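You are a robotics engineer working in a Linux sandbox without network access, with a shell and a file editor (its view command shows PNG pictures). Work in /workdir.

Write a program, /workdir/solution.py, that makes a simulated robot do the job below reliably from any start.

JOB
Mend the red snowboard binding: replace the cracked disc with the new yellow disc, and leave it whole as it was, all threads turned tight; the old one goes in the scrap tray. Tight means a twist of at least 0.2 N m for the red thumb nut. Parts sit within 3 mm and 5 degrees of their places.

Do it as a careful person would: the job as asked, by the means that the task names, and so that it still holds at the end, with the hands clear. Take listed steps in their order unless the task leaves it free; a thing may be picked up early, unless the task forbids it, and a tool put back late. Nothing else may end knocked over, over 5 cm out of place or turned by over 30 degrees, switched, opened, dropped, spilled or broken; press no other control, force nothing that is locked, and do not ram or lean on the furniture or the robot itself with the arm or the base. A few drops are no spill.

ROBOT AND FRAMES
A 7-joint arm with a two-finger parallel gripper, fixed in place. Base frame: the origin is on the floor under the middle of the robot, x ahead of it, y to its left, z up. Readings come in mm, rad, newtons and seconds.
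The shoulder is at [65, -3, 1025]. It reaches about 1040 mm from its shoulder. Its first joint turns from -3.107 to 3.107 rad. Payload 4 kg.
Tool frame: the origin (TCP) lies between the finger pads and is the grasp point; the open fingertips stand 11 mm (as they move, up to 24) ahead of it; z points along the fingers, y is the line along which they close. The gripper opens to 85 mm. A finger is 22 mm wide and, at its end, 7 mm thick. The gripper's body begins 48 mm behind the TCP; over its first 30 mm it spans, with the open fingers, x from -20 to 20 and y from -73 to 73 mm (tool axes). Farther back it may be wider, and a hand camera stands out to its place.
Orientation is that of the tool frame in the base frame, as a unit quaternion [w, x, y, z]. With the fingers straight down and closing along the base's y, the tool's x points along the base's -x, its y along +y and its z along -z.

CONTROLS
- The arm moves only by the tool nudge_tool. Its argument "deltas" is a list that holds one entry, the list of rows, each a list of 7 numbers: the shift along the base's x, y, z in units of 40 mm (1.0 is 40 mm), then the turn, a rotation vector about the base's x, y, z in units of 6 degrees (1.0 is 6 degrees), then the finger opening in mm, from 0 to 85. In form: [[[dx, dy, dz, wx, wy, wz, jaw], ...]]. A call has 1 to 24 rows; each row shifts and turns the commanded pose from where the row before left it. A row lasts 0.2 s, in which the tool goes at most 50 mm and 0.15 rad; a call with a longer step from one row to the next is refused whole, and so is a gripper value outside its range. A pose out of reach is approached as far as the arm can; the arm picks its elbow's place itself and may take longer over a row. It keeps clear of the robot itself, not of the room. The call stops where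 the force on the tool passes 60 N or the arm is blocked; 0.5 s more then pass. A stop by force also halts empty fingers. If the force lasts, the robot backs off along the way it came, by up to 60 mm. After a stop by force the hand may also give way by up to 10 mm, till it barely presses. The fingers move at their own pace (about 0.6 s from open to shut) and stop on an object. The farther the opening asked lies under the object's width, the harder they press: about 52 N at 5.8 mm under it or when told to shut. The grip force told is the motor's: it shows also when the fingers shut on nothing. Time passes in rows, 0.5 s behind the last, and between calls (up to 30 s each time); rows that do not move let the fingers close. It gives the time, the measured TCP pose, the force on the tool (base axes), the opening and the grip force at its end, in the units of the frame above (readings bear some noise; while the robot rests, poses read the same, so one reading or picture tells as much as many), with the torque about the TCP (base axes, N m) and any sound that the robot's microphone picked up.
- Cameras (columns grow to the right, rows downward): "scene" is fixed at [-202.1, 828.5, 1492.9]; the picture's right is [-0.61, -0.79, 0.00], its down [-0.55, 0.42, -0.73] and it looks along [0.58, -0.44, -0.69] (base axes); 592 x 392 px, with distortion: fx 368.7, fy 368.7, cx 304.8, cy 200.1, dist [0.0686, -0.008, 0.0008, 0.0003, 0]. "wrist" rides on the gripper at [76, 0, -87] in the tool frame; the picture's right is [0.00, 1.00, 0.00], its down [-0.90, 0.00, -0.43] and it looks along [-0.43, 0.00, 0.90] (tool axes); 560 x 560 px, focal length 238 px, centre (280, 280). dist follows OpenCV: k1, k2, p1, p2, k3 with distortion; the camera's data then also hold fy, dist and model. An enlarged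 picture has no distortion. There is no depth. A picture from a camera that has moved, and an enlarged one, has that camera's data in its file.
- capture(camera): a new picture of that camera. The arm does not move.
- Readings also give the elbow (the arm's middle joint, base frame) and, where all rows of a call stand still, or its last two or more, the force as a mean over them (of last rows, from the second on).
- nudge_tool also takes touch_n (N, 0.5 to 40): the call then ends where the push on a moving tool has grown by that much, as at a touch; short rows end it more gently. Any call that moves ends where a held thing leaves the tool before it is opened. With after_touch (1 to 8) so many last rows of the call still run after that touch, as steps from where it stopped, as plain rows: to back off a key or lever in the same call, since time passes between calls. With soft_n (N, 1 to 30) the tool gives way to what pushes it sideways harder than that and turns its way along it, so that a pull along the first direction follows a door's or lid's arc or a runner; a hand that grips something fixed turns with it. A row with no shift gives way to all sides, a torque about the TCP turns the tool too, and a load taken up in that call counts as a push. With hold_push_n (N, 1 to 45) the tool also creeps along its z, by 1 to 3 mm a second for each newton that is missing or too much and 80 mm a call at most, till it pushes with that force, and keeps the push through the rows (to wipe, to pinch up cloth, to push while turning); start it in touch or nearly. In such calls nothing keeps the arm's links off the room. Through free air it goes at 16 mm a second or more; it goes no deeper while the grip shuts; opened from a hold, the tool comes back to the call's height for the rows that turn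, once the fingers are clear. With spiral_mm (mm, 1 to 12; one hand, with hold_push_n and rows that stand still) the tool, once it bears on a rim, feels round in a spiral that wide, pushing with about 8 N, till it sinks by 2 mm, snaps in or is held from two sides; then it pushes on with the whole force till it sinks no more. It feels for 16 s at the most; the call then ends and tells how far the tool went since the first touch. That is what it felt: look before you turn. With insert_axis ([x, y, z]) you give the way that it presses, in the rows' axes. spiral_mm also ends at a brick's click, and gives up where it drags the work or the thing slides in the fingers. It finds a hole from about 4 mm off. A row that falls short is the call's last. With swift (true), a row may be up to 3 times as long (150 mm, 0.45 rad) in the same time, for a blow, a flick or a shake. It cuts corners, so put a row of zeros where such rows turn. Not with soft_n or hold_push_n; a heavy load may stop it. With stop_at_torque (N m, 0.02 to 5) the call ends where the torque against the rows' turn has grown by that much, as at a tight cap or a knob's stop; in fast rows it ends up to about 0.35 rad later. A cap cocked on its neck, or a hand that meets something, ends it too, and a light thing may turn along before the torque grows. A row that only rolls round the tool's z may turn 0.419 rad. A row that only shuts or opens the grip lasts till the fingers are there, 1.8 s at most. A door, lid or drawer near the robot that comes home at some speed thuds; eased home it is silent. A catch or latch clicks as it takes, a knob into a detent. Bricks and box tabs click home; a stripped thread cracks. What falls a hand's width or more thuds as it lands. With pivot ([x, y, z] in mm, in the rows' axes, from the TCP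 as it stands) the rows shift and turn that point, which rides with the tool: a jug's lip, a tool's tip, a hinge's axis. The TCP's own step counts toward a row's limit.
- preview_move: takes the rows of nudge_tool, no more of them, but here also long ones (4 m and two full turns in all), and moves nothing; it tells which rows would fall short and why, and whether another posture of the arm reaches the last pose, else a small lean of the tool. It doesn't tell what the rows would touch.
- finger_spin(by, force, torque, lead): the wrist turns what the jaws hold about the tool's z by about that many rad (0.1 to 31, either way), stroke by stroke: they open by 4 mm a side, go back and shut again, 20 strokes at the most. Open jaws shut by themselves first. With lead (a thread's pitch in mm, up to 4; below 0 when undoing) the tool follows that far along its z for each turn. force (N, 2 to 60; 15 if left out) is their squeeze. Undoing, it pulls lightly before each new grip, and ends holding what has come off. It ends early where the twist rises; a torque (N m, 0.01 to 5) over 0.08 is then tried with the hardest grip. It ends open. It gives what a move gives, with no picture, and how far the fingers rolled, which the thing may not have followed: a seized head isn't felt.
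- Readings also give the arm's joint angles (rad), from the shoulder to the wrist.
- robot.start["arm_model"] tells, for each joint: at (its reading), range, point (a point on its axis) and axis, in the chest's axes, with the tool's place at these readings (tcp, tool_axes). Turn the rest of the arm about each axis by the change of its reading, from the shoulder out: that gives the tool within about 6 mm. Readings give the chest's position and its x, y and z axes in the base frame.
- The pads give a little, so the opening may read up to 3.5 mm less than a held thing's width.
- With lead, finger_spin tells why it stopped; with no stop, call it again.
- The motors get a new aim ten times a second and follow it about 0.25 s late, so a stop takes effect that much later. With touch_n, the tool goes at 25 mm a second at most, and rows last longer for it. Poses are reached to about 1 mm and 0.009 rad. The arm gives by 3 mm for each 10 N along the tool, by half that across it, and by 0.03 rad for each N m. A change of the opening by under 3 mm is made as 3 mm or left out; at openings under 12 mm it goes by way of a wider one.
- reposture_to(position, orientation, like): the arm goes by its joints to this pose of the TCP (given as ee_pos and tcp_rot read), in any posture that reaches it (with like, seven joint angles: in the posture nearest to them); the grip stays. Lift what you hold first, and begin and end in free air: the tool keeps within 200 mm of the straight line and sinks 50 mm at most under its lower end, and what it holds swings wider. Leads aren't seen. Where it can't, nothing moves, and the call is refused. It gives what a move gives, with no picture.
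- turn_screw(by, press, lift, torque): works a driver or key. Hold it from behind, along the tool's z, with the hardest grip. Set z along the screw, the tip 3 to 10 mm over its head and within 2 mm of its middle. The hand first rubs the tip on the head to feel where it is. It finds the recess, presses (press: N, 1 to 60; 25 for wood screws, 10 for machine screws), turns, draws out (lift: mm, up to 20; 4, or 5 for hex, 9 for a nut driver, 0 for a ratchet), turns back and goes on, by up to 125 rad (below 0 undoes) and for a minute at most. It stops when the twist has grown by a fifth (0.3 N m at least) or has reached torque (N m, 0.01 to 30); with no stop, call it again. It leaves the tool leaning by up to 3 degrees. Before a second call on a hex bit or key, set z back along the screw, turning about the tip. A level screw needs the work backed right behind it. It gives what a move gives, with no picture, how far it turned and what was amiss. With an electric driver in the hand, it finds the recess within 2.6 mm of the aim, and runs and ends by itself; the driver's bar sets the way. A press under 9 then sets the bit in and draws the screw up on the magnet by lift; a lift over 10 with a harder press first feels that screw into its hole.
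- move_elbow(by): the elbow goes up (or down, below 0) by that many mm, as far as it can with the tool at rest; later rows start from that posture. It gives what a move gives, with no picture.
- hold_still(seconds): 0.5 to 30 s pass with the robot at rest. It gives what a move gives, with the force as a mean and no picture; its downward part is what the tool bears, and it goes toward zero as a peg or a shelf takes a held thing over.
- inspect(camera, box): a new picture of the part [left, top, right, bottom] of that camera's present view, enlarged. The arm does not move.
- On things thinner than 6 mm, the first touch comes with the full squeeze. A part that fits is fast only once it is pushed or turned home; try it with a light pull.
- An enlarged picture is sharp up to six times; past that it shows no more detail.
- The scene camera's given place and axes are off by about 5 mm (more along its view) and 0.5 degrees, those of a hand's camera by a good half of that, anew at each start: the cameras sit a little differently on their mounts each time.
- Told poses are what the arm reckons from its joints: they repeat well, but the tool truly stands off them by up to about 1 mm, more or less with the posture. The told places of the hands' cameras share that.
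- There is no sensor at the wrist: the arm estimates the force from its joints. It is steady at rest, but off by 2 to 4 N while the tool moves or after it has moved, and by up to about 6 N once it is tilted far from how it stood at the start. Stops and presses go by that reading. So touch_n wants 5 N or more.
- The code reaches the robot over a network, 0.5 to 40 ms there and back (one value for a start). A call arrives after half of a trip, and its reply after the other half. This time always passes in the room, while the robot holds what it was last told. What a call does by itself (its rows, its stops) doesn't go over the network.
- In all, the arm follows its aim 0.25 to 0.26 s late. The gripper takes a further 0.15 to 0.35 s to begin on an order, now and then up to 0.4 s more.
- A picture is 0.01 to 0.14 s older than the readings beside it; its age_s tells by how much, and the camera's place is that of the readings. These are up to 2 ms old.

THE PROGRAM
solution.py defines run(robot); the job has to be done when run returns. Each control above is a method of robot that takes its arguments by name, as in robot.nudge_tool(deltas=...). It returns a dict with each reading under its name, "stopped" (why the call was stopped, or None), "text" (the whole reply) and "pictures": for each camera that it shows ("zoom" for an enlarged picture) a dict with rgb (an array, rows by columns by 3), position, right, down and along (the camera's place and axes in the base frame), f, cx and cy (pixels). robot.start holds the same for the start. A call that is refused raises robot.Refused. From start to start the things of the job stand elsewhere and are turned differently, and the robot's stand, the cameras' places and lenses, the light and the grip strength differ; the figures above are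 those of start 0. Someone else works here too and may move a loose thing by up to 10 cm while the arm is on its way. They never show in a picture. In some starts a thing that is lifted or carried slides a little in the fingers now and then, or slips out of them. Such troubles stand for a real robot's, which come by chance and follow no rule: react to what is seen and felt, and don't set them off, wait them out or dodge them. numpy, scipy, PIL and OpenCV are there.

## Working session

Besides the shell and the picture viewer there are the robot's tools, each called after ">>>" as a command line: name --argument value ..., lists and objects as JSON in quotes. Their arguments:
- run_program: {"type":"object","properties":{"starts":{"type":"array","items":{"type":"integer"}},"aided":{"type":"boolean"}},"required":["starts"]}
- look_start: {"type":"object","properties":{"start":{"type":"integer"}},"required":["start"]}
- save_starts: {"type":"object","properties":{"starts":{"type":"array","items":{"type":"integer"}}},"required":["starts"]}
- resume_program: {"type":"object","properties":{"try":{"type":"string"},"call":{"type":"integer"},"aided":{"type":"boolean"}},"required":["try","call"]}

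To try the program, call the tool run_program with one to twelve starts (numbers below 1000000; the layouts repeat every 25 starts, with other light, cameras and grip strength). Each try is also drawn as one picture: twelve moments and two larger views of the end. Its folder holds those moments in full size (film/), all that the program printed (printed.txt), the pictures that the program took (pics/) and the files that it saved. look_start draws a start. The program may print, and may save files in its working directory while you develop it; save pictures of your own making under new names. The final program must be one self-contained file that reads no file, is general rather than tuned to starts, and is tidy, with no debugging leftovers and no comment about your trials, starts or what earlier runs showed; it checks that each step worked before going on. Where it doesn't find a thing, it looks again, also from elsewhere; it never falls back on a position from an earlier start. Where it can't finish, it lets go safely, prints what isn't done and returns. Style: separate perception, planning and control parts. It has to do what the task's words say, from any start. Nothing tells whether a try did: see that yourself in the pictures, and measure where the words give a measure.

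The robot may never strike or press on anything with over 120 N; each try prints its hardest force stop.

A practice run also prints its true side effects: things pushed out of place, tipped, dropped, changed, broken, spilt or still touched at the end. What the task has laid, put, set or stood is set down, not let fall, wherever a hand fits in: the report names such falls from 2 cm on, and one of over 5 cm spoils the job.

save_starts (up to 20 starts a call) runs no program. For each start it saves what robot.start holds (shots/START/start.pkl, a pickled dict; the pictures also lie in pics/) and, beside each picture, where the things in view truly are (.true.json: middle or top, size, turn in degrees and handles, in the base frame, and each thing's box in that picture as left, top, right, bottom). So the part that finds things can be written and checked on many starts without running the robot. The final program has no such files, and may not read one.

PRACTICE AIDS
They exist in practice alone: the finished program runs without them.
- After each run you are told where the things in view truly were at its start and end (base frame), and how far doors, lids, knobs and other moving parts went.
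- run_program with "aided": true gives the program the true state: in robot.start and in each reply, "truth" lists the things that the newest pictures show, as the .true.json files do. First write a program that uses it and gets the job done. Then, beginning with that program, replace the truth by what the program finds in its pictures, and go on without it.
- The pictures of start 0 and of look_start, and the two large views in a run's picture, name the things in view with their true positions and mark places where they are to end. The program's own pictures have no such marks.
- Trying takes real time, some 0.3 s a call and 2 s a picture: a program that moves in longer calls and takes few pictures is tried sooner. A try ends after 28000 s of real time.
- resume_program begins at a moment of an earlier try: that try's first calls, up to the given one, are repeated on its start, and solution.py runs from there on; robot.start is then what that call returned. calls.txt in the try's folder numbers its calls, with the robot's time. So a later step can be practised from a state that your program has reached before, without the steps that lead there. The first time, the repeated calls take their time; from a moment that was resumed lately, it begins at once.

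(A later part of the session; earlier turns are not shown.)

```bash
cd /workdir; ls; ls src dev bak; wc -l src/*; cat dev/mk.sh
```

```text
bak
dev
pics
runs
shots
solution.py
src
start0
bak:
solution_027.py
src_018
src_019
src_022
src_023
src_026
src_027
src_pre020
src_pre022
src_pre023

dev:
X0.npy
ba.py
brief.sh
core.py
dbg.py
e1.py
e2.py
e3.py
e4.py
e5.py
e6.py
e7.py
e8.py
ed.py
exp.py
fitshape.py
inject.py
lay.py
layouts.py
lib.py
lib_old.py
meas.py
mk.sh
mki.py
mont.py
p1.py
p2.py
p3.py
res.py
shape.pkl
shapes.py
t1.py
t10.py
t11.py
t12.py
t13.py
t14.py
t15.py
t16.py
t17.py
t18.py
t19.py
t2.py
t20.py
t21.py
t22.py
t23.py
t24.py
t25.py
t3.py
t4.py
t5.py
t6.py
t7.py
t8.py
t9.py
track.py
x1.py

src:
a_head.py
b_mesh.py
c_parts.py
cc_grips.py
d_vision.py
e_eyes.py
f_plan.py
g_arm.py
h_job.py
  127 src/a_head.py
   92 src/b_mesh.py
  125 src/c_parts.py
  185 src/cc_grips.py
  301 src/d_vision.py
  148 src/e_eyes.py
  278 src/f_plan.py
  165 src/g_arm.py
  540 src/h_job.py
 1961 total
#!/bin/bash
# mk.sh [files] : sources + given dev files -> solution.py
cd /workdir; python3 - "$@" <<'P'
import sys,glob
t='\n\n'.join(open(f).read().strip('\n')+'\n' for f in sorted(glob.glob('src/*.py'))+sys.argv[1:])
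open('solution.py','w').write(t); compile(t,'solution.py','exec')
P
```

```bash
cd /workdir; cat src/a_head.py src/b_mesh.py src/c_parts.py src/cc_grips.py
```

```text
"""Replace the cracked disc of the red snowboard binding by the yellow one.

Lengths are in mm, angles in degrees, poses are 4 x 4 matrices.  The bench frame has its origin
on the board's top under the middle of the disc, x toward the heel, y toward the nose and z up.
Each part is modelled in that frame as it sits in the whole binding, so "in place" is the identity.
"""
from collections import namedtuple
from contextlib import suppress
from functools import cached_property, lru_cache, partial

import cv2
import numpy as np
from scipy.interpolate import CubicSpline
from scipy.spatial import cKDTree
from scipy.spatial.transform import Rotation


class Trouble(Exception):
    """A step did not work and could not be put right."""


class Slipped(Exception):
    """The part is no longer in the fingers."""


# ================================================================ geometry

HOME = np.eye(4)


def ranked(costs, things):
    return sorted(zip(costs, things), key=lambda pair: pair[0])


def shift(x=0.0, y=0.0, z=0.0):
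    pose = np.eye(4)
    pose[:3, 3] = x, y, z
    return pose


def spin(vector):
    """Rotation by a rotation vector given in degrees."""
    pose = np.eye(4)
    pose[:3, :3] = cv2.Rodrigues(np.radians(np.array(vector, float)))[0]
    return pose


def rot_x(angle):
    return spin((angle, 0, 0))


def rot_y(angle):
    return spin((0, angle, 0))


def rot_z(angle):
    return spin((0, 0, angle))


def yaws(period, step=15):
    return [rot_z(yaw) for yaw in range(0, period, step)]


def all_turns(count=72, step=24):
    """Turns spread evenly over all the ways in which a thing can lie."""
    return [rot_z(yaw) @ rot_y(np.degrees(np.arccos(1 - (2 * k + 1) / count))) @ rot_z(137.5 * k)
            for k in range(count) for yaw in range(0, 360, step)]


def screw(values):
    """The pose made of a shift and a rotation vector, six numbers in all."""
    return shift(*values[:3]) @ spin(values[3:])


def inv(pose):
    return np.linalg.inv(pose)


def apply(pose, points):
    return np.asarray(points, float) @ pose[:3, :3].T + pose[:3, 3]


def about(point, turn):
    """The rotation `turn` made about a point."""
    return shift(*point) @ turn @ shift(*-np.asarray(point, float))


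def rotvec(pose):
    return Rotation.from_matrix(pose[:3, :3]).as_rotvec(degrees=True)


def length(vector):
    return float(np.linalg.norm(vector))


def unit(vectors):
    vectors = np.asarray(vectors, float)
    return vectors / np.maximum(np.linalg.norm(vectors, axis=-1, keepdims=True), 1e-9)


def heading(vector):
    return float(np.degrees(np.arctan2(vector[1], vector[0])))


def tilt_of(pose):
    return float(np.degrees(np.arccos(np.clip(pose[2, 2], -1, 1))))


def wrap(angle, period=360):
    return (angle + period / 2) % period - period / 2


def raised(pose, height):
    return shift(0, 0, height) @ pose


def backed(tool, distance):
    return tool @ shift(0, 0, -distance)


def apart(first, second, point=(0, 0, 0)):
    """How far two poses differ: in mm at a point of theirs, and in degrees."""
    return length(apply(first, point) - apply(second, point)), length(rotvec(first @ inv(second)))


def within(first, second, distance, angle, point=(0, 0, 0)):
    return bool(np.all(np.less(apart(first, second, point), (distance, angle))))
# ================================================================ shapes of the parts

OPEN_AIR, RED, YELLOW, BEIGE, PALE, DARK, GREY, METAL, SLOT, DECK, SUN, HAND = range(12)


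class Mesh:
    """Closed triangle surfaces with a material for each triangle, and their edges."""

    def __init__(self, solids):
        self.solids = solids
        points, faces, materials = [], [], []
        count = 0
        for solid_points, solid_faces, material in solids:
            points.append(solid_points)
            faces.append(solid_faces + count)
            materials.append(np.full(len(solid_faces), material))
            count += len(solid_points)
        self.points = np.vstack(points)
        self.faces = np.vstack(faces)
        self.materials = np.concatenate(materials)
        sides = np.sort(self.faces[:, [0, 1, 1, 2, 2, 0]].reshape(-1, 2), axis=1)
        order = np.lexsort(sides.T)
        self.edges = sides[order[::2]]
        self.edge_faces = order.reshape(-1, 2) // 3
        self.middle = (self.points.min(0) + self.points.max(0)) / 2
        self.radius = float(np.linalg.norm(self.points - self.middle, axis=1).max())

    @cached_property
    def cloud(self):
        """Points all over the surface, about 3 mm apart."""
        points = []
        for a, b, c in self.points[self.faces[self.materials != SUN]]:
            u, v = (np.linspace(0, 1, int(length(side) / 2.5) + 2) for side in (b - a, c - a))
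            u, v = np.meshgrid(u, v)
            points += [a + np.outer(u[u + v <= 1], b - a) + np.outer(v[u + v <= 1], c - a),
                       np.linspace(b, c, int(length(c - b) / 2.5) + 2)]
        points = np.vstack(points)
        cells = np.round(points / 2.5).astype(np.int64) @ (1, 1 << 12, 1 << 24)
        return points[np.unique(cells, return_index=True)[1]]


def joined(bodies):
    """One mesh made of several placed ones."""
    return Mesh([(apply(pose, points), faces, material)
                 for mesh, pose in bodies for points, faces, material in mesh.solids])


def loft(rings, material):
    """The solid through a series of convex rings with equally many corners."""
    rings = np.asarray(rings, float)
    count, corners = rings.shape[:2]
    index = np.arange(count * corners).reshape(count, corners)
    after = np.roll(index, -1, axis=1)
    faces = [np.stack([index[:-1], after[:-1], after[1:]], -1).reshape(-1, 3),
             np.stack([index[:-1], after[1:], index[1:]], -1).reshape(-1, 3)]
    for k in range(1, corners - 1):
        faces.append([index[0, [0, k + 1, k]], index[-1, [0, k, k + 1]]])
    faces = np.vstack(faces)
    points = rings.reshape(-1, 3)
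    if np.linalg.det(points[faces]).sum() < 0:
        faces = faces[:, ::-1]
    return points, faces, material


def prism(outline, bottom, top, material, pose=np.eye(4)):
    return loft([apply(pose, [(x, y, z) for x, y in outline]) for z in (bottom, top)], material)


def block(x, y, half_x, half_y, bottom, top, material, pose=np.eye(4)):
    outline = [(x + i * half_x, y + j * half_y) for i, j in ((-1, -1), (1, -1), (1, 1), (-1, 1))]
    return prism(outline, bottom, top, material, pose)


def turned(x, profile, material, steps=6):
    """A round solid with an upright axis; the profile lists heights and radii."""
    return loft([[(u, v, z) for u, v in circle(x, radius, steps)] for z, radius in profile], material)


def rounded(x, y, half_x, half_y, radius, steps=6):
    """Outline of a rectangle with round corners."""
    outline = []
    for quarter, (i, j) in enumerate(((1, 1), (-1, 1), (-1, -1), (1, -1))):
        for angle in np.radians(90 * quarter + 90 * (np.arange(steps) + 0.5) / steps):
            outline.append((x + i * (half_x - radius) + radius * np.cos(angle),
                            y + j * (half_y - radius) + radius * np.sin(angle)))
    return outline


def circle(x, radius, steps=6):
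    return rounded(x, 0, radius, radius, radius, steps)


def mirrored(rows):
    """A series of points from the plane y = 0 outward, completed by its mirror image."""
    rows = np.array(rows, float)
    return np.vstack([rows[:0:-1] * (1, -1, 1), rows])


TABLE, BOARD_SIDE = -32.0, 97.0
STRAP_X, HIGHBACK_X, SOCKET_Y = -34.8, 39.3, 62.5
FLANGE_BOTTOM, FLANGE_TOP, BAR_TOP = 5.3, 7.7, 17.0
STUD_X, NUT_HEIGHT, PITCH = 25.0, 10.0, 1.0
WALL = 3.9
HIGHBACK_FOOT = mirrored([(90.4, 0, 35.5), (89.4, 12.7, 35.5), (86.7, 25.8, 35.5), (81.8, 37.8, 35.5),
                          (75.7, 47.9, 35.5), (68.2, 55.7, 35.5), (58.8, 61.8, 35.5), (46.8, 64.2, 35.5)])
HIGHBACK_RIM = mirrored([(106.4, 0, 136.6), (105.2, 12.7, 136.6), (101.8, 24.7, 136.2), (94.5, 36.7, 128.4),
                         (83.9, 47.1, 105.9), (68.4, 57.4, 67.8), (62.4, 60.5, 58.2), (45.8, 64.7, 55.8)])


def tabs(x):
    return [block(x, side * SOCKET_Y, 8.8, 1.8, 18.2, 44.2, DARK) for side in (-1, 1)]


def baseplate_mesh():
    solids = [prism(rounded(4.2, 0, 90.4, 52.3, 21.2, 4), 0, 5, DARK)]
    for side in (-1, 1):
        solids.append(block(2.2, side * 53.8, 61.5, 5.7, 5, 17, DARK))
        for x in (STRAP_X, HIGHBACK_X):
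            solids += [block(x, side * SOCKET_Y, 13.8, 6.3, 17.8, 32.8, RED),
                       block(x, side * SOCKET_Y, 9.7, 2.6, 31.8, 32.85, SLOT),
                       block(x, side * SOCKET_Y, 13.8, 6.3, 5, 17.8, DARK)]
    for x in (-64.2, 68.2):
        solids.append(turned(x, ((5, 4), (10.6, 4), (14, 1.9)), RED, 3))
    return Mesh(solids)


def highback_mesh():
    foot, rim = HIGHBACK_FOOT, HIGHBACK_RIM
    out = WALL * unit(np.cross(np.gradient(foot, axis=0), (0, 0, 1)))
    cushion = block(-2.05, 0, 2.05, 15.2, 0, 58.3, GREY, shift(92.3, 0, 74.3) @ rot_y(9.2))
    return Mesh([loft(np.stack([foot, rim, rim - out, foot - out], 1), RED), cushion] + tabs(HIGHBACK_X))


def strap_mesh():
    knots = mirrored([(22.2, 0, 93.9), (21.2, 16.5, 92.4), (18.8, 31.8, 87.8), (15.6, 44.6, 80.6),
                      (12.5, 54.9, 70.9), (9.5, 62.2, 57.5), (8.7, 64.5, 44.3)])
    edge = CubicSpline(np.arange(13), knots)(np.linspace(0, 12, 25))
    half, arch = edge * (1, 0, 0), edge * (0, 1, 1) + (STRAP_X, 0, 0)
    inward = 7.1 * unit(np.cross(np.gradient(arch, axis=0), (1, 0, 0)))
    band = loft(np.stack([arch - half, arch + half, arch + half + inward, arch - half + inward], 1), RED)
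    buckles = [block(0, 0, 6.8, 11.3, -2.3, 2.3, METAL, shift(STRAP_X, side * 55.9, 73.9) @ rot_x(-side * 49.1))
               for side in (-1, 1)]
    return Mesh([band] + buckles + tabs(STRAP_X))


def footbed_mesh():
    widths = [(-83.4, 23.6), (-69.4, 37.6), (-44.8, 37.7), (-14.5, 26.8), (30, 26.8), (59.1, 30.4), (82.2, 27.8),
              (92.8, 12.6)]
    sole = loft([[(x, -y, 28.9), (x, y, 28.9), (x, y, 33.9), (x, -y, 33.9)] for x, y in widths], GREY)
    stripes = [block(x, 0, 1.6, 20.1, 33, 34, RED) for x in (-68.3, -60.3, -52.3, 51.8, 59.8)]
    return Mesh([sole, block(-67, 0, 13.6, 21.8, 5, 28.9, GREY), block(68.3, 0, 12.8, 21.7, 5, 28.9, GREY)] + stripes)


def disc_mesh(material):
    holes = [prism(circle(side * STUD_X, 3.4, 3), BAR_TOP - 1, BAR_TOP + 0.15, DARK) for side in (-1, 1)]
    return Mesh([prism(circle(0, 43.9, 10), FLANGE_BOTTOM, FLANGE_TOP, material),
                 prism(circle(0, 38), 0.5, FLANGE_BOTTOM, material),
                 prism(rounded(0, 0, 40.4, 15.3, 15.3), FLANGE_TOP, BAR_TOP + 0.1, material)] + holes)


def nut_mesh():
    bore = prism(circle(0, 3.2, 3), -0.05, NUT_HEIGHT + 0.05, SLOT)
    return Mesh([turned(0, ((0, 11.2), (1, 12.1), (9, 12.1), (NUT_HEIGHT, 11.7)), RED), bore])


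def studs_mesh():
    return Mesh([prism(circle(side * STUD_X, 2.6, 3), 0, 23, METAL) for side in (-1, 1)])


def tray_mesh():
    """The tray with its walls drawn in, since only its brim makes a sharp outline."""
    foot, brim, lip, floor = (np.insert(rounded(0, 0, 75 - inset, 62.5 - inset, radius, 3), 2, z, axis=1)
                              for inset, radius, z in ((15, 4, 0), (0, 12, 23.5), (3, 9, 23.5), (14, 4, 4)))
    sections = np.stack([foot, brim, lip, floor], 1)
    return Mesh([loft([foot, floor], PALE), loft(sections[:7], PALE), loft(sections[[6, 7, 8, 9, 10, 11, 0]], PALE)])


def bench_mesh():
    """The snowboard with its painted sun, its clamps and the blue binding."""
    nose = np.array([(0, 0, 98.5), (160, 0, 100), (345, 0, 110), (380, 5, 109), (410, 14, 98), (435, 24, 68),
                     (452, 36, 15)])
    sections = np.vstack([nose[:0:-1] * (-1, 1, 1), nose]) - (160, 0, 0)
    solids = [loft([[(-x, y, z - 10), (x, y, z - 10), (x, y, z), (-x, y, z)] for y, z, x in sections], DECK),
              prism(circle(0, 38), -1, 0.3, SUN, shift(44, 190, 3.5) @ rot_x(5.3))]
    for mesh in (baseplate_mesh(), footbed_mesh(), highback_mesh(), strap_mesh()):
        solids += [(points - (0, 320, 0), faces, DECK) for points, faces, _ in mesh.solids]
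    return Mesh(solids + [block(x, y, 16, 18, TABLE, 12, DECK) for x in (-116, 116) for y in (141, -461)])


def ground(points):
    """The height of the board or the table under these points."""
    return np.where((np.abs(points[:, 0]) < BOARD_SIDE) & (points[:, 1] < 240), 0, TABLE)


def tip_reach(jaw):
    """How far the fingertips stand ahead of the TCP at this opening."""
    return 11 + 57.15 * (np.sqrt(1 - (jaw / 114.3 - 0.094) ** 2) - 0.76)


@lru_cache(maxsize=None)
def hand_mesh(jaw, spare=0):
    """The gripper at this opening in the tool frame, with some mm to spare all round."""
    y, z = jaw / 2, tip_reach(jaw)
    solids = [block(0, 0, 23 + spare, 39 + spare, -100, spare - 48, HAND)]
    links = [(z - 10 + 4 * spare, 8, y + 6, y + 9 + 3 * spare), (z - 28, 14, y + 5, y + 21),
             (z - 38, 20, y + 4, y + 32), (-62, 20, min(y + 4, 5), max(y + 34, 60)), (-100, 20, 5, 73)]
    for side in (-1, 1):
        solids.append(block(0, side * (y + 3.5 + spare / 2), 11 + spare, 3.5 + spare, z - 38, z + spare, HAND))
        solids.append(loft([[(i * (x + spare), side * edge, h) for i, edge in
                             ((-1, inner), (1, inner), (1, outer + 2 * spare), (-1, outer + 2 * spare))]
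                            for h, x, inner, outer in links], HAND))
    return Mesh(solids)


def wrist_mesh():
    """The camera and the arm's last links, in the tool frame."""
    return Mesh([block(50, 0, 50, 46, -130, -72, HAND), prism(circle(0, 50, 3), -360, -80, HAND)])
# ================================================================ the parts and the ways to hold them

DOWNWARD = np.diag([1.0, -1.0, -1.0, 1.0])
NUT_OVER = raised(DOWNWARD, NUT_HEIGHT)
Grip = namedtuple("Grip", "pose width opening cost")


def hand_pose(point, facing, tilt=0.0):
    """Fingers down with the camera's side toward `facing`, the tips swung that way by `tilt`."""
    return shift(*point) @ rot_z(facing) @ rot_y(-tilt) @ DOWNWARD


def swung(pose, width, opening, swings, cost=0):
    """A grip, also swung about the line along which the fingers close, and with the camera on the other side."""
    return [Grip(pose @ about((0, 0, 5), rot_y(swing)) @ rot_z(flip), width, opening, cost + abs(swing) + flip / 20)
            for swing in swings for flip in (0, 180)]


def low_grip(floor, facing, tilt, width, opening, cost=0, back=0):
    """A grip on something low, drawn `back` from its middle, with the pads' lowest corner at the height `floor`."""
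    pose = hand_pose((0, 0, 0), facing, tilt) @ shift(np.clip(tilt / 2.5, -10, 10) - back, 0, -tip_reach(width))
    lowest = apply(pose, [(x, 0, tip_reach(width)) for x in (-11, 11)])[:, 2].min()
    return Grip(raised(pose, floor - lowest), width, opening, cost + abs(tilt) + 2 * abs(back))


def carried_over(grips, turn):
    return [grip._replace(pose=turn @ grip.pose) for grip in grips]


def wall_grips(places):
    """Grips from all round on a thin wall, at places given by a point, the wall's normal and its thickness."""
    grips = []
    for point, normal, width in places:
        across = shift(*point) @ rot_z(heading(normal) - 90) @ rot_x(np.degrees(np.arcsin(unit(normal)[2])))
        grips += [Grip(backed(across @ rot_y(swing) @ rot_z(flip), tip_reach(width) - 9), width, width + 15, 0)
                  for swing in range(0, 360, 8) for flip in (0, 180)]
    return grips


def strap_grips():
    return swung(hand_pose((STRAP_X, 0, 90), 90), 43.5, 62, (0, -15, 15, -30, 30, -45, 45))


def strap_wall_grips():
    legs = [((STRAP_X + x, side * y, z), (0, side, up), width) for side in (1, -1) for x in (-5, 5)
            for y, z, up, width in ((60.1, 50, 0.16, 7), (62.5, 33, 0, 3.6))]
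    return wall_grips(legs + [((STRAP_X + x, 0, 88.2), (0, 0, 1), 11.5) for x in (-15, 15)])


def highback_grips():
    grips = []
    for side in (1, -1):
        wing = shift(89.3, -36.7 * side, 112.6) @ spin((23.4 * side, -4.7, 0)) @ hand_pose((0, 0, 0), 62 * side)
        grips += swung(wing, 6, 30, (0, -8, 8, -16, 16, -30, 30, -45, 45), cost=1 - side)
    return grips


def highback_wall_grips():
    wings = [((x, side * y, z), (out, side, down), 5) for side in (1, -1)
             for x, y, z, out, down in ((52, 61.3, 50, 0.22, 0), (60.4, 59.2, 50, 0.4, 0), (66, 55.2, 58, 0.8, -0.06),
                                        (81, 46, 92, 1.45, -0.2))]
    tabs = [((HIGHBACK_X, side * SOCKET_Y, 33), (0, 1, 0), 3.6) for side in (1, -1)]
    return wall_grips(wings + tabs + [((102, 0, 125), (1, 0, -0.16), 5), ((90, 0, 45), (1, 0, -0.16), 5)])


def footbed_grips(places):
    return [grip for x, width, opening in places
            for grip in swung(hand_pose((x, 0, 34), 0), width, opening, (0, -15, 15, -30, 30, -45, 45))]


def baseplate_grips():
    return [grip for x in (STRAP_X, HIGHBACK_X) for side in (1, -1)
            for grip in swung(hand_pose((x, side * SOCKET_Y, 45), 0), 12.6, 26, (0, -15, 15))]


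def disc_grips(tilts=(0, 10, 20, 25, 30, 35, 40, 45, 50, -15, -30)):
    return ([low_grip(FLANGE_TOP + 0.6, facing, tilt, 30, 43) for facing in (0, 180) for tilt in tilts]
            + [low_grip(FLANGE_TOP - 0.9, facing + askew, tilt, 80, 85, 20 + abs(askew))
               for facing in (90, 270) for askew in (0, -15, 15) for tilt in tilts])


def spare_disc_grips():
    spigot = [low_grip(0.6 - FLANGE_BOTTOM, facing, tilt, 76, 85)
              for facing in range(0, 360, 20) for tilt in (0, 25, 45, 55)]
    return disc_grips((56, 62, 68)) + carried_over(spigot, DOWNWARD)


def nut_grips(leans):
    return [low_grip(1.8, facing, tilt, 24, 34, back=back) for facing in range(0, 360, 10) for tilt, back in leans]


def spare_nut_grips():
    leaning = nut_grips([(12, 10), (-12, -10), (24, 9), (-24, -9), (36, 5), (-36, -5), (50, 2)])
    inverted = carried_over(nut_grips([(0, 0), (42, 0), (50, 0), (58, 0)]), NUT_OVER)
    on_edge = [low_grip(-6, facing, tilt, 24, 34) for facing in (0, 180) for tilt in (0, 20, -20)]
    radial = [grip for turn in yaws(360, 10)
              for grip in carried_over(on_edge, raised(turn @ rot_y(90), NUT_HEIGHT / 2))]
    return leaning + inverted + radial + wall_grips([((0, 0, NUT_HEIGHT / 2), (0, 0, 1), NUT_HEIGHT)])


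class Part:
    """A thing of the job, where it belongs, and what is known of it now."""

    def __init__(self, name, mesh, material, pose=HOME, grips=(), spare_grips=(), twins=(HOME,), park=None,
                 entry=0.0, slack=9.0, tips=((115, 80),)):
        self.name, self.mesh, self.material = name, mesh, material
        self.grips = list(grips)                # those with which it can be fitted
        self.spare_grips = list(spare_grips)    # those that serve only to stand it up
        self.twins = list(twins)                # turns after which it looks the same
        self.home = HOME if pose is None else pose
        self.park = park        # where it waits while the binding is open
        self.entry = entry      # how high over its place it first meets what takes it
        self.slack = slack      # how far it can slide down in the fingers and still be held
        self.tips = tips        # tilts beyond which it is tipped to a lesser one, from which it rights itself further
        self.pose = pose        # None while it has not been found
        self.fast = pose is not None
        self.sighting = None    # a grip, and how far a fit from there is off

    @property
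    def middle(self):
        return apply(self.pose, self.mesh.middle)

    def height_over(self, goal):
        return self.middle[2] - apply(goal, self.mesh.middle)[2]

    def note(self, pose, last):
        """Of the poses that look like the one seen, take the nearest to the last, and in doubt the upright one."""
        self.pose = min((pose @ twin for twin in self.twins), key=lambda twin: apart(twin, last)[1] + tilt_of(twin) / 3)

    def gap(self, point, pose):
        """How near to a point the part comes in this pose, seen from above."""
        return np.linalg.norm((apply(pose, self.mesh.cloud) - point)[:, :2], axis=1).min()

    def mistrust(self, missed):
        """Make the grips at the place where one has missed a later choice."""
        for grips in (self.grips, self.spare_grips):
            grips[:] = [grip._replace(cost=grip.cost + 12 * max(1 - apart(grip.pose, missed.pose)[0] / 30, 0))
                        for grip in grips]

    def is_over_home(self):
        """Whether it is in or just over its place."""
        return length((self.middle - apply(self.home, self.mesh.middle))[:2]) < 6 and tilt_of(self.pose) < 12


def edge_stands():
    """Where the highback can stand: on its rim, with its tabs hanging over an edge of the board."""
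    return [shift(0, y, 0) @ rot_z(turn) @ shift(-54.2 - edge, 0, -35.5)
            for y, edge in ((-160, 98.5), (128, 109)) for turn in (0, 180)]


def thumb_nut(home, park):
    twins = [turn @ side for turn in yaws(360, 2) for side in (HOME, NUT_OVER)]
    return Part("thumb nut", nut_mesh(), RED, home, nut_grips([(0, 0), (0, 6), (0, -6)]), spare_nut_grips(), twins,
                park, entry=6, tips=((115, 100), (60, 48)))


class Bench:
    """All that is known of the workplace."""

    def __init__(self):
        self.board = Part("board", joined([(bench_mesh(), HOME), (studs_mesh(), HOME)]), DECK)
        self.baseplate = Part("baseplate", baseplate_mesh(), RED, grips=baseplate_grips())
        self.strap = Part("strap", strap_mesh(), RED, HOME, strap_grips(), strap_wall_grips(),
                          (HOME, about((STRAP_X, 0, 0), rot_z(180))), shift(105, -160, -18.2), entry=15, slack=28)
        self.highback = Part("highback", highback_mesh(), RED, HOME, highback_grips(), highback_wall_grips(),
                             park=edge_stands()[0], entry=15, slack=45)
        self.footbed = Part("footbed", footbed_mesh(), RED, HOME, footbed_grips([(10, 54, 74)]),
                            footbed_grips([(10, 54, 64), (66, 60, 70), (-57, 75, 85)]), park=shift(0, 135, -5),
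                            entry=9, slack=28)
        self.nuts = [thumb_nut(shift(x, 0, BAR_TOP), shift(0, y, 0)) for x, y in ((STUD_X, -120), (-STUD_X, -185))]
        self.old_disc = Part("cracked disc", disc_mesh(BEIGE), BEIGE, HOME, disc_grips(), spare_disc_grips(), entry=23)
        self.new_disc = Part("yellow disc", disc_mesh(YELLOW), YELLOW, None, disc_grips(), spare_disc_grips(), entry=23)
        self.tray = Part("scrap tray", tray_mesh(), PALE, None)
        self.binding = [self.baseplate, self.old_disc, *self.nuts, self.footbed, self.highback, self.strap]
        self.parts = [self.board, *self.binding, self.new_disc, self.tray]

    def neighbours(self, part):
        """The loose parts near a part, the nearest first."""
        loose = [other for other in (*self.nuts, self.strap, self.footbed) if other is not part and not other.fast]
        gaps = [other.gap(part.middle, other.pose) for other in loose]
        return [other for gap, other in ranked(gaps, loose) if gap < part.mesh.radius + 70]

    def bodies(self, *without):
        """The placed meshes of all parts but these."""
        return [(part.mesh, part.pose) for part in self.parts if part.pose is not None and part not in without]
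```

```bash
cd /workdir; cat src/f_plan.py src/g_arm.py
```

```text
# ================================================================ planning

UPPER_ARM, FOREARM, WRIST_TO_TCP = 420.7, 314.5, 309.5
LONGEST_SPAN, EASY_SPAN, WIDEST_TWIST, STEEPEST_LEAN = 726.0, 705.0, 160.0, 70.0
SAFE_DROOP, MOST_BEND = 18.0, 111.0     # a wrist that is straighter may flip over; it cannot bend any more
STAND_OFF = 45.0
CARD_FOOT, CARD_LEAN = 180.0, 0.55
TABLE_SIDE = 160.0      # how far from the middle line things may be set down
CLEARINGS = ([(x, y, 0) for x, y in ((0, 135), (0, -160), (-15, -120), (-15, -200), (65, -160), (60, 110))]
             + [(x, y, TABLE) for x, y in ((132, 20), (-132, 20), (132, -160), (-80, 345), (20, 360), (110, 335))])
Transfer = namedtuple("Transfer", "grip goal cost")


def lean_and_facing(pose):
    """Splits a tool's orientation into a lean away from straight down and a heading."""
    lean = unit((pose[1, 2], -pose[0, 2], 0)) * tilt_of(pose @ DOWNWARD)
    return lean, heading((spin(-lean) @ pose)[:3, 0])


class Reach:
    """What the arm can do from its post, a point on its first joint's axis level with the shoulder."""

    def __init__(self, post):
        self.post = post

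    def outward(self, point):
        return heading(np.subtract(point, self.post))

    def twist(self, tool):
        """How far the camera is turned from pointing away from the robot."""
        return wrap(lean_and_facing(tool)[1] - self.outward(apply(tool, (0, 0, -WRIST_TO_TCP))))

    def wrist_angles(self, tool):
        """How far the wrist is bent with the elbow up: in all, and downward from the forearm."""
        wrist = apply(tool, (0, 0, -WRIST_TO_TCP)) - self.post
        span = length(wrist)
        corner = np.arccos((span ** 2 + FOREARM ** 2 - UPPER_ARM ** 2) / (2 * span * FOREARM))
        slope = np.arcsin(wrist[2] / span) - corner
        forearm, under = (np.append(unit(wrist[:2]) * np.cos(a), np.sin(a)) for a in (slope, slope - np.pi / 2))
        return np.degrees([np.arccos(forearm @ tool[:3, 2]), np.arcsin(under @ tool[:3, 2])])

    def strain(self, tool, least_droop=-8):
        """0 for an easy pose, more for an awkward one, infinite for one out of reach."""
        wrist = apply(tool, (0, 0, -WRIST_TO_TCP)) - self.post
        if (not 280 < length(wrist) < LONGEST_SPAN or length(wrist[:2]) < 170
                or tilt_of(tool @ DOWNWARD) > STEEPEST_LEAN or abs(self.twist(tool)) > WIDEST_TWIST + 2):
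            return np.inf
        bend, droop = self.wrist_angles(tool)
        if bend > MOST_BEND or droop < least_droop:
            return np.inf
        return max(length(wrist) - EASY_SPAN, 1.5 * SAFE_DROOP - droop, 0) / 4 + abs(self.twist(tool)) / 60

    def haven(self, tool):
        """A pose high up, with the wrist nearly straight, at which the arm can change its posture."""
        side = rot_z(self.outward(apply(tool, (0, 0, -WRIST_TO_TCP))))
        return (shift(*self.post) @ side @ shift(430, 0, 390) @ rot_y(-62)
                @ hand_pose((0, 0, -WRIST_TO_TCP), np.clip(self.twist(tool), -WIDEST_TWIST, WIDEST_TWIST)))

    def route(self, start, goal, step):
        """Poses from start to goal, turning the way round that the last joint allows."""
        (lean, facing), (goal_lean, goal_facing) = lean_and_facing(start), lean_and_facing(goal)
        turn = wrap(goal_facing - facing)
        if abs(turn) > 10:
            turn += 360 * round((self.twist(goal) - self.twist(start) - turn) / 360)
        offset = goal[:3, 3] - start[:3, 3]
        count = int(max(length(offset) / step, (abs(turn) + length(goal_lean - lean)) / 8)) + 1
        return [shift(*start[:3, 3] + t * offset) @ spin(lean + t * (goal_lean - lean))
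                @ hand_pose((0, 0, 0), facing + t * turn) for t in np.arange(1, count + 1) / count]

    def elbow_sag(self, tool, elbow):
        """How far the elbow lies under the highest place it could have."""
        axis = unit(apply(tool, (0, 0, -WRIST_TO_TCP)) - self.post)
        spoke = elbow - self.post - axis * (axis @ (elbow - self.post))
        return length(spoke) * length(axis[:2]) - spoke[2]

    def viewpoints(self, mount, point, distance, angles):
        """Tool poses in reach that look at a point; an angle is the camera's turn off outward and its pitch."""
        for side, pitch in angles:
            tool = hand_pose((0, 0, 0), self.outward(point) + side, pitch + tilt_of(mount))
            tool = shift(*point - apply(tool @ mount, (0, 0, distance))) @ tool
            if self.strain(tool, SAFE_DROOP) < np.inf:
                yield tool


class Room:
    """The space that a set of placed meshes leaves free."""

    CELL, CELLS = 4.0, 500

    def __init__(self, bodies):
        self.points = np.vstack([apply(pose, mesh.cloud) for mesh, pose in bodies])
        self.skyline = lru_cache(self.skyline)

    @cached_property
    def tree(self):
        return cKDTree(self.points)

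    @cached_property
    def heights(self):
        heights = np.full((self.CELLS, self.CELLS), TABLE, np.float32)
        np.maximum.at(heights, self.cells(self.points), self.points[:, 2])
        return heights

    def cells(self, points):
        return tuple(np.clip(points[:, :2] / self.CELL + self.CELLS / 2, 0, self.CELLS - 1).astype(int).T)

    def skyline(self, margin):
        """For each cell, the height of the highest thing within the margin."""
        return cv2.dilate(self.heights, np.ones((2 * int(margin / self.CELL) + 1,) * 2, np.uint8))

    def admits(self, points, gap):
        return points[:, 2].min() > TABLE + gap and self.misses(points, gap)

    def misses(self, points, gap):
        low = points[points[:, 2] < self.skyline(gap + self.CELL)[self.cells(points)] + gap]
        return np.isinf(self.tree.query(low, distance_upper_bound=gap)[0]).all()

    def safe_height(self, poses, points, margin, headroom):
        """How high these poses' origins must lie for points that ride on them to pass over everything."""
        heights = self.skyline(margin)
        needed = [-np.inf]
        for pose in poses:
            placed = apply(pose, points)
            lift = (heights[self.cells(placed)] + headroom - placed[:, 2]).max()
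            if lift > 0:
                needed.append(pose[2, 3] + lift)
        return max(needed)


class Planner:
    """Chooses grips and ways."""

    def __init__(self, bench, reach):
        self.bench, self.reach, self.wrist = bench, reach, wrist_mesh().cloud[::6]
        self.last_room = None, None

    def room(self, without):
        """The free space as it is now, but for one part."""
        bodies = self.bench.bodies(without)
        key = [(id(mesh), pose.tobytes()) for mesh, pose in bodies]
        if key != self.last_room[0]:
            self.last_room = key, Room(bodies)
        return self.last_room[1]

    def hand(self, jaw):
        return np.vstack([hand_mesh(round(jaw)).cloud, self.wrist])

    def way(self, start, goal, jaws, load=None, hold=None):
        """Corners of a way over everything, as low as is safe, while the opening goes from one of `jaws` to the other.

        `load` is a part held with the tool at `hold`.
        """
        room = self.room(load)
        hand = np.vstack([self.hand(jaw)[::5] for jaw in {*jaws, sum(jaws) / 2}])
        riders = [(hand, 9, 9), (apply(inv(hold), load.mesh.cloud), 9, load.slack)] if load else [(hand, 14, 14)]
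        across, along, _ = goal[:3, 3] - start[:3, 3]
        bends, ways = [[]], []
        if load and min(abs(across), abs(along)) > 40:
            bends += [[shift(across, 0, 0) @ start], [shift(0, along, 0) @ start]]
        for bend in bends:
            corners = [start, *bend, goal]
            poses = [start] + [pose for leg in zip(corners, corners[1:]) for pose in self.reach.route(*leg, 10)]
            height = max(room.safe_height(poses, *rider) for rider in riders)
            over = [raised(corner, max(height - corner[2, 3], 0)) for corner in corners]
            ways.append((max(height, 0) + 8 * len(bend), over if height > start[2, 3] else over[1:]))
        corners = min(ways, key=lambda way: way[0])[1]
        return corners + [goal] * bool(corners[-1][2, 3] > goal[2, 3])

    def viewpoints(self, mount, point, distance, angles, load=None):
        """Poses in reach that look at a point and keep clear of things and of the card behind them."""
        room, hand = self.room(load), self.hand(85)[::5]
        for farther in (0, 40, 80):
            for tool in self.reach.viewpoints(mount, point, distance + farther, angles):
                x, _, z = apply(tool, hand).T
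                if room.safe_height([tool], hand, 20, 20) == -np.inf and all(x < CARD_FOOT + CARD_LEAN * (z - TABLE)):
                    yield tool

    def two_viewpoints(self, mount, point, distance, angles, load=None):
        """Poses that look at a point from two sides, if it can be with nothing in front of it."""
        room, tools = self.room(load), list(self.viewpoints(mount, point, distance, angles, load))
        tools = [tool for tool in tools if room.misses(np.linspace(point, (tool @ mount)[:3, 3], 60)[4:], 10)] or tools
        rays = [(tool @ mount)[:3, 2] for tool in tools]
        return tools[:1] + [tool for _, tool in ranked([max(ray @ rays[0], 0.9) for ray in rays[1:]], tools[1:])[:1]]

    def strain(self, tool, lift):
        strain = self.reach.strain(tool)
        if strain < np.inf:
            strain = max(strain, self.reach.strain(raised(tool, lift)), self.reach.strain(backed(tool, STAND_OFF)))
        return strain

    def has_room(self, room, tool, grip):
        """Whether the open hand can come to this pose and shut there."""
        shut, opened = hand_mesh(round(grip.width)).cloud, self.hand(grip.opening)
        return (room.admits(apply(tool, shut), 1.1) and room.admits(apply(tool, self.wrist), 4)
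                and all(room.admits(apply(backed(tool, back), opened), 1.5) for back in (0, 20, STAND_OFF)))

    def would_hook(self, part):
        """Whether a part that is lifted from where it lies would catch a loose one."""
        loose = [(other.mesh, other.pose) for other in self.bench.neighbours(part)]
        swept = np.vstack([apply(raised(part.pose, height), part.mesh.cloud) for height in range(10, 100, 5)])
        return bool(loose) and not Room(loose).misses(swept, 2.5)

    def suits(self, room, part, pose, grip):
        return self.strain(pose @ grip.pose, part.entry + 10) < np.inf and self.has_room(room, pose @ grip.pose, grip)

    def can_carry(self, room, part, pose, goal, grip):
        """Whether a part held in this grip can be carried from a pose to a goal and let go there."""
        ends = [raised(end @ grip.pose, 12) for end in (pose, goal)]
        return self.has_room(room, goal @ grip.pose, grip) and all(
            self.reach.strain(corner) < np.inf for corner in self.way(*ends, (grip.width,) * 2, part, grip.pose))

    def transfer(self, part, pose, goals, grips, held=False):
        """The easiest of the grips with which a part can be brought from a pose to one of the goals, or None."""
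        room, best, lift = self.room(part), Transfer(None, None, np.inf), part.entry + 10
        firsts = [grip.cost + (0 if held else self.strain(pose @ grip.pose, lift)) for grip in grips]
        ways = [length(apply(goal - pose, part.mesh.middle)) / 50 for goal in goals]
        for first, grip in ranked(firsts, grips):
            if first + min(ways, default=np.inf) >= best.cost - 1:
                break
            if held or self.has_room(room, pose @ grip.pose, grip):
                costs = [first + way + self.strain(goal @ grip.pose, lift) for way, goal in zip(ways, goals)]
                for cost, goal in ranked(costs, goals):
                    if cost < best.cost and self.can_carry(room, part, pose, goal, grip):
                        best = Transfer(grip, goal, cost)
        return best if best.grip else None

    def places(self, part, pose):
        """Free places for a part, with the side down that is down in this pose."""
        room, places = self.room(part), []
        for turn in yaws(360, 30):
            points = apply(turn @ pose, part.mesh.cloud[::3])
            foot = np.append((points.min(0) + points.max(0))[:2] / 2, apply(pose, part.mesh.points)[:, 2].min())
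            for clearing in CLEARINGS:
                placed = points + clearing - foot
                if (np.abs(placed[:, 0]).max() < (TABLE_SIDE if clearing[2] else BOARD_SIDE)
                        and room.admits(placed + (0, 0, 11), 8)):
                    places.append(shift(*clearing - foot) @ turn @ pose)
        return places

    def stands(self, part):
        """Free places for a part that is upright."""
        if part is self.bench.highback:
            room = self.room(part)
            return [pose for pose in edge_stands() if room.admits(apply(raised(pose, 9), part.mesh.cloud), 3.5)]
        return [part.park] * (part.park is not None) + self.places(part, HOME)

    def refuges(self, part, other):
        """Places away from another part where a part can still be taken when its turn comes."""
        earlier = self.bench.binding[:self.bench.binding.index(part)]
        room = Room(self.bench.bodies(part) + [(fitted.mesh, fitted.home) for fitted in earlier])
        return [pose for pose in self.stands(part) if part.gap(other.middle, pose) > other.mesh.radius + 75
                and any(self.suits(room, part, pose, grip) for grip in part.grips)]

    def fitting(self, part, grips):
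        """The grips in which the hand meets the part with nothing but its pads."""
        itself = Room([(part.mesh, HOME)])
        return [grip for grip in grips if all(
            itself.misses(apply(backed(grip.pose, back), self.hand(jaw)), 1.5)
            for back, jaw in ((0, grip.width + 8), (0, grip.opening), (15, grip.opening), (30, grip.opening)))]

    def toward(self, part, goals, grips):
        """A transfer to one of the goals, or else to a place from which there is one, or None."""
        room = self.room(part)
        useful = [grip for grip in grips if any(self.suits(room, part, goal, grip) for goal in goals)]
        return self.transfer(part, part.pose, goals, useful) or self.transfer(part, part.pose, [
            pose for pose in self.places(part, part.pose) if self.transfer(part, pose, goals, useful)], grips)

    def stopover(self, part, goals):
        """For a part that lies awkwardly: a transfer that stands it up, tips it over or lays it elsewhere."""
        grips = part.grips + self.fitting(part, part.spare_grips)
        stands = [pose for pose in self.stands(part) if self.transfer(part, pose, goals, part.grips)]
        transfer = self.toward(part, stands, grips)
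        tilts = [tilt for beyond, tilt in part.tips if tilt_of(part.pose) > beyond]
        if transfer is None and tilts:
            tipped = [raised(pose, 4) for sign in (1, -1) for pose in self.places(part, rot_y(sign * tilts[0]))]
            transfer = self.toward(part, tipped, grips)
        elsewhere = [pose for pose in self.places(part, part.pose) if apart(pose, part.pose, part.mesh.middle)[0] > 30]
        return transfer or self.transfer(part, part.pose, elsewhere, grips)
# ================================================================ control: the arm

class Arm:
    """Moves the tool and keeps the latest readings, all in the frame `self.frame`."""

    GIVE = np.array([0.15, 0.15, 0.3])      # mm per newton, in the tool's axes

    def __init__(self, robot):
        self.robot, self.frame, self.reply = robot, HOME, robot.start
        self.reach = Reach(np.add(self.reply["chest position"], (60, 0, 0)))
        self.aim, self.jaw, self.sounds = self.tool, 85.0, []

    @property
    def tool(self):
        pose = shift(*self.reply["ee_pos"])
        pose[:3, :3] = Rotation.from_quat(np.roll(self.reply["tcp_rot"], -1)).as_matrix()
        return inv(self.frame) @ pose

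    @property
    def force(self):
        return self.frame[:3, :3].T @ self.reply["wrist_force"]

    @property
    def width(self):
        return float(self.reply["grip_width"])

    @property
    def is_tangled(self):
        """Whether the shoulder or the wrist has gone over to its mirror posture."""
        _, shoulder, _, _, forearm, _, _ = np.degrees(self.reply["joint angles"])
        return shoulder < 0 or abs(forearm) > 100

    def reframe(self, frame):
        """Go over to a frame given in the present one."""
        self.frame, self.aim = self.frame @ frame, inv(frame) @ self.aim
        self.reach.post = apply(inv(frame), self.reach.post)

    def note(self, reply):
        """Take in a reply; returns why the call ended early, or None."""
        self.reply = reply
        self.sounds += [line for line in reply["text"].splitlines() if line.startswith("heard")]
        if reply["stopped"]:
            self.aim = self.tool
            if "left the tool" in reply["stopped"]:
                raise Slipped
        return reply["stopped"]

    def heard(self, sound):
        return any(sound in line for line in self.sounds)

    def deltas(self, poses):
        """The rows that lead from the present aim through the poses."""
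        rows = []
        for last, pose in zip([self.aim] + poses, poses):
            offset, turn = pose[:3, 3] - last[:3, 3], rotvec(pose @ inv(last))
            rows.append([*self.frame[:3, :3] @ offset / 40, *self.frame[:3, :3] @ turn / 6, self.jaw])
        return [np.array(rows).tolist()]

    def send(self, poses, **options):
        """Run through the poses; returns why that ended early, or None."""
        for first in range(0, len(poses), 24):
            batch = poses[first:first + 24]
            deltas, self.aim = self.deltas(batch), batch[-1]
            stopped = self.note(self.robot.nudge_tool(deltas=deltas, **options))
            if stopped:
                return stopped
        return None

    def move(self, goal, step=20.0, **options):
        return self.send(self.reach.route(self.aim, goal, step), **options)

    def rest(self, rows=2, **options):
        return self.send([self.aim] * rows, **options)

    def set_jaw(self, opening):
        self.jaw = float(opening)
        self.rest(1)

    def path(self, corners, step):
        return [pose for start, corner in zip([self.aim] + corners, corners)
                for pose in self.reach.route(start, corner, step) + [corner]]

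    def can_travel(self, corners):
        """Whether the arm, in its present posture, would get through all these poses."""
        poses = self.path(corners, 60)
        samples = poses[::-(len(poses) // 24 + 1)][::-1]
        return "would fall short" not in self.robot.preview_move(deltas=self.deltas(samples))["text"]

    def untangle(self):
        """Take the plain posture, with the elbow up and the wrist bent down, at the pose that the tool has."""
        outward = heading(self.frame[:3, :3] @ (self.tool[:3, 3] - self.reach.post))
        plain = np.radians([outward, 16, 0, 77, 0, 25, self.reach.twist(self.tool)]).tolist()
        with suppress(self.robot.Refused):
            self.note(self.robot.reposture_to(position=self.reply["ee_pos"], orientation=self.reply["tcp_rot"],
                                              like=plain))
        self.aim = self.tool

    def travel(self, corners, step):
        """Go through free air by way of these poses."""
        if self.send(self.path(corners, step)):
            self.move(raised(self.aim, 20))
            raise Trouble("something is in the arm's way")
        sag = self.reach.elbow_sag(self.tool, apply(inv(self.frame), self.reply["elbow"]))
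        if sag > 30:
            self.note(self.robot.move_elbow(by=float(sag - 5)))
        if not within(self.tool, self.aim, 3, 2):
            self.settle(corners[-1])

    def settle(self, goal):
        """Come to a pose nearby in free air as exactly as the arm can."""
        self.move(goal)
        for _ in range(3):
            self.rest(1)
            if within(self.tool, goal, 0.45, 0.3):
                break
            error, gain = inv(goal) @ self.tool, 1 if apart(self.tool, goal)[0] > 2 else 0.75
            self.aim = goal @ screw(gain * np.append(error[:3, 3], rotvec(error)))
            self.move(goal)

    def feel(self, goal, force=7):
        """Go slowly toward a pose till something is touched; returns how far short of it the tool is."""
        self.move(goal, 4, touch_n=force)
        return apart(self.tool, goal)[0]

    def ease(self):
        """Give way till the tool no longer presses or pulls."""
        for _ in range(4):
            if length(self.force) < 6:
                break
            self.move(self.aim @ shift(*self.GIVE * (self.force @ self.aim[:3, :3])))
        self.aim = self.tool

    def press(self, most=50):
        """Push down ever harder till something snaps home; returns whether it did."""
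        for wanted in (22, 32, 42, most, most, most):
            if self.heard("snap") or self.force[2] > most - 3:
                break
            if self.move(raised(self.aim, -max(wanted - self.force[2], 3) * 0.3), 3):
                break
        self.ease()
        return self.heard("snap")

    def is_held_down(self):
        """Try with a light pull whether what the fingers hold is fast."""
        start, height = self.aim, self.tool[2, 3]
        self.move(raised(start, 5))
        if self.tool[2, 3] > height + 2.5:
            return False
        self.move(start)
        return True

    def roll_to(self, twist, rise=0.0, **options):
        """Roll the upright tool about its own axis to that twist, rising by `rise` first."""
        start, turn = raised(self.aim, rise), twist - self.reach.twist(self.aim)
        count = int(abs(turn) / 22) + 1
        return self.send([start] + [start @ rot_z(-turn * k / count) for k in range(1, count + 1)], **options)

    def tighten(self, torque):
        """Turn what lies between the fingers clockwise to that torque; returns whether it was reached."""
        for _ in range(4):
            self.note(self.robot.finger_spin(by=15, force=30, torque=torque, lead=PITCH))
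            self.aim, self.jaw = self.tool, self.width
            if "torque asked for" in self.reply["text"]:
                return True
        return False
```

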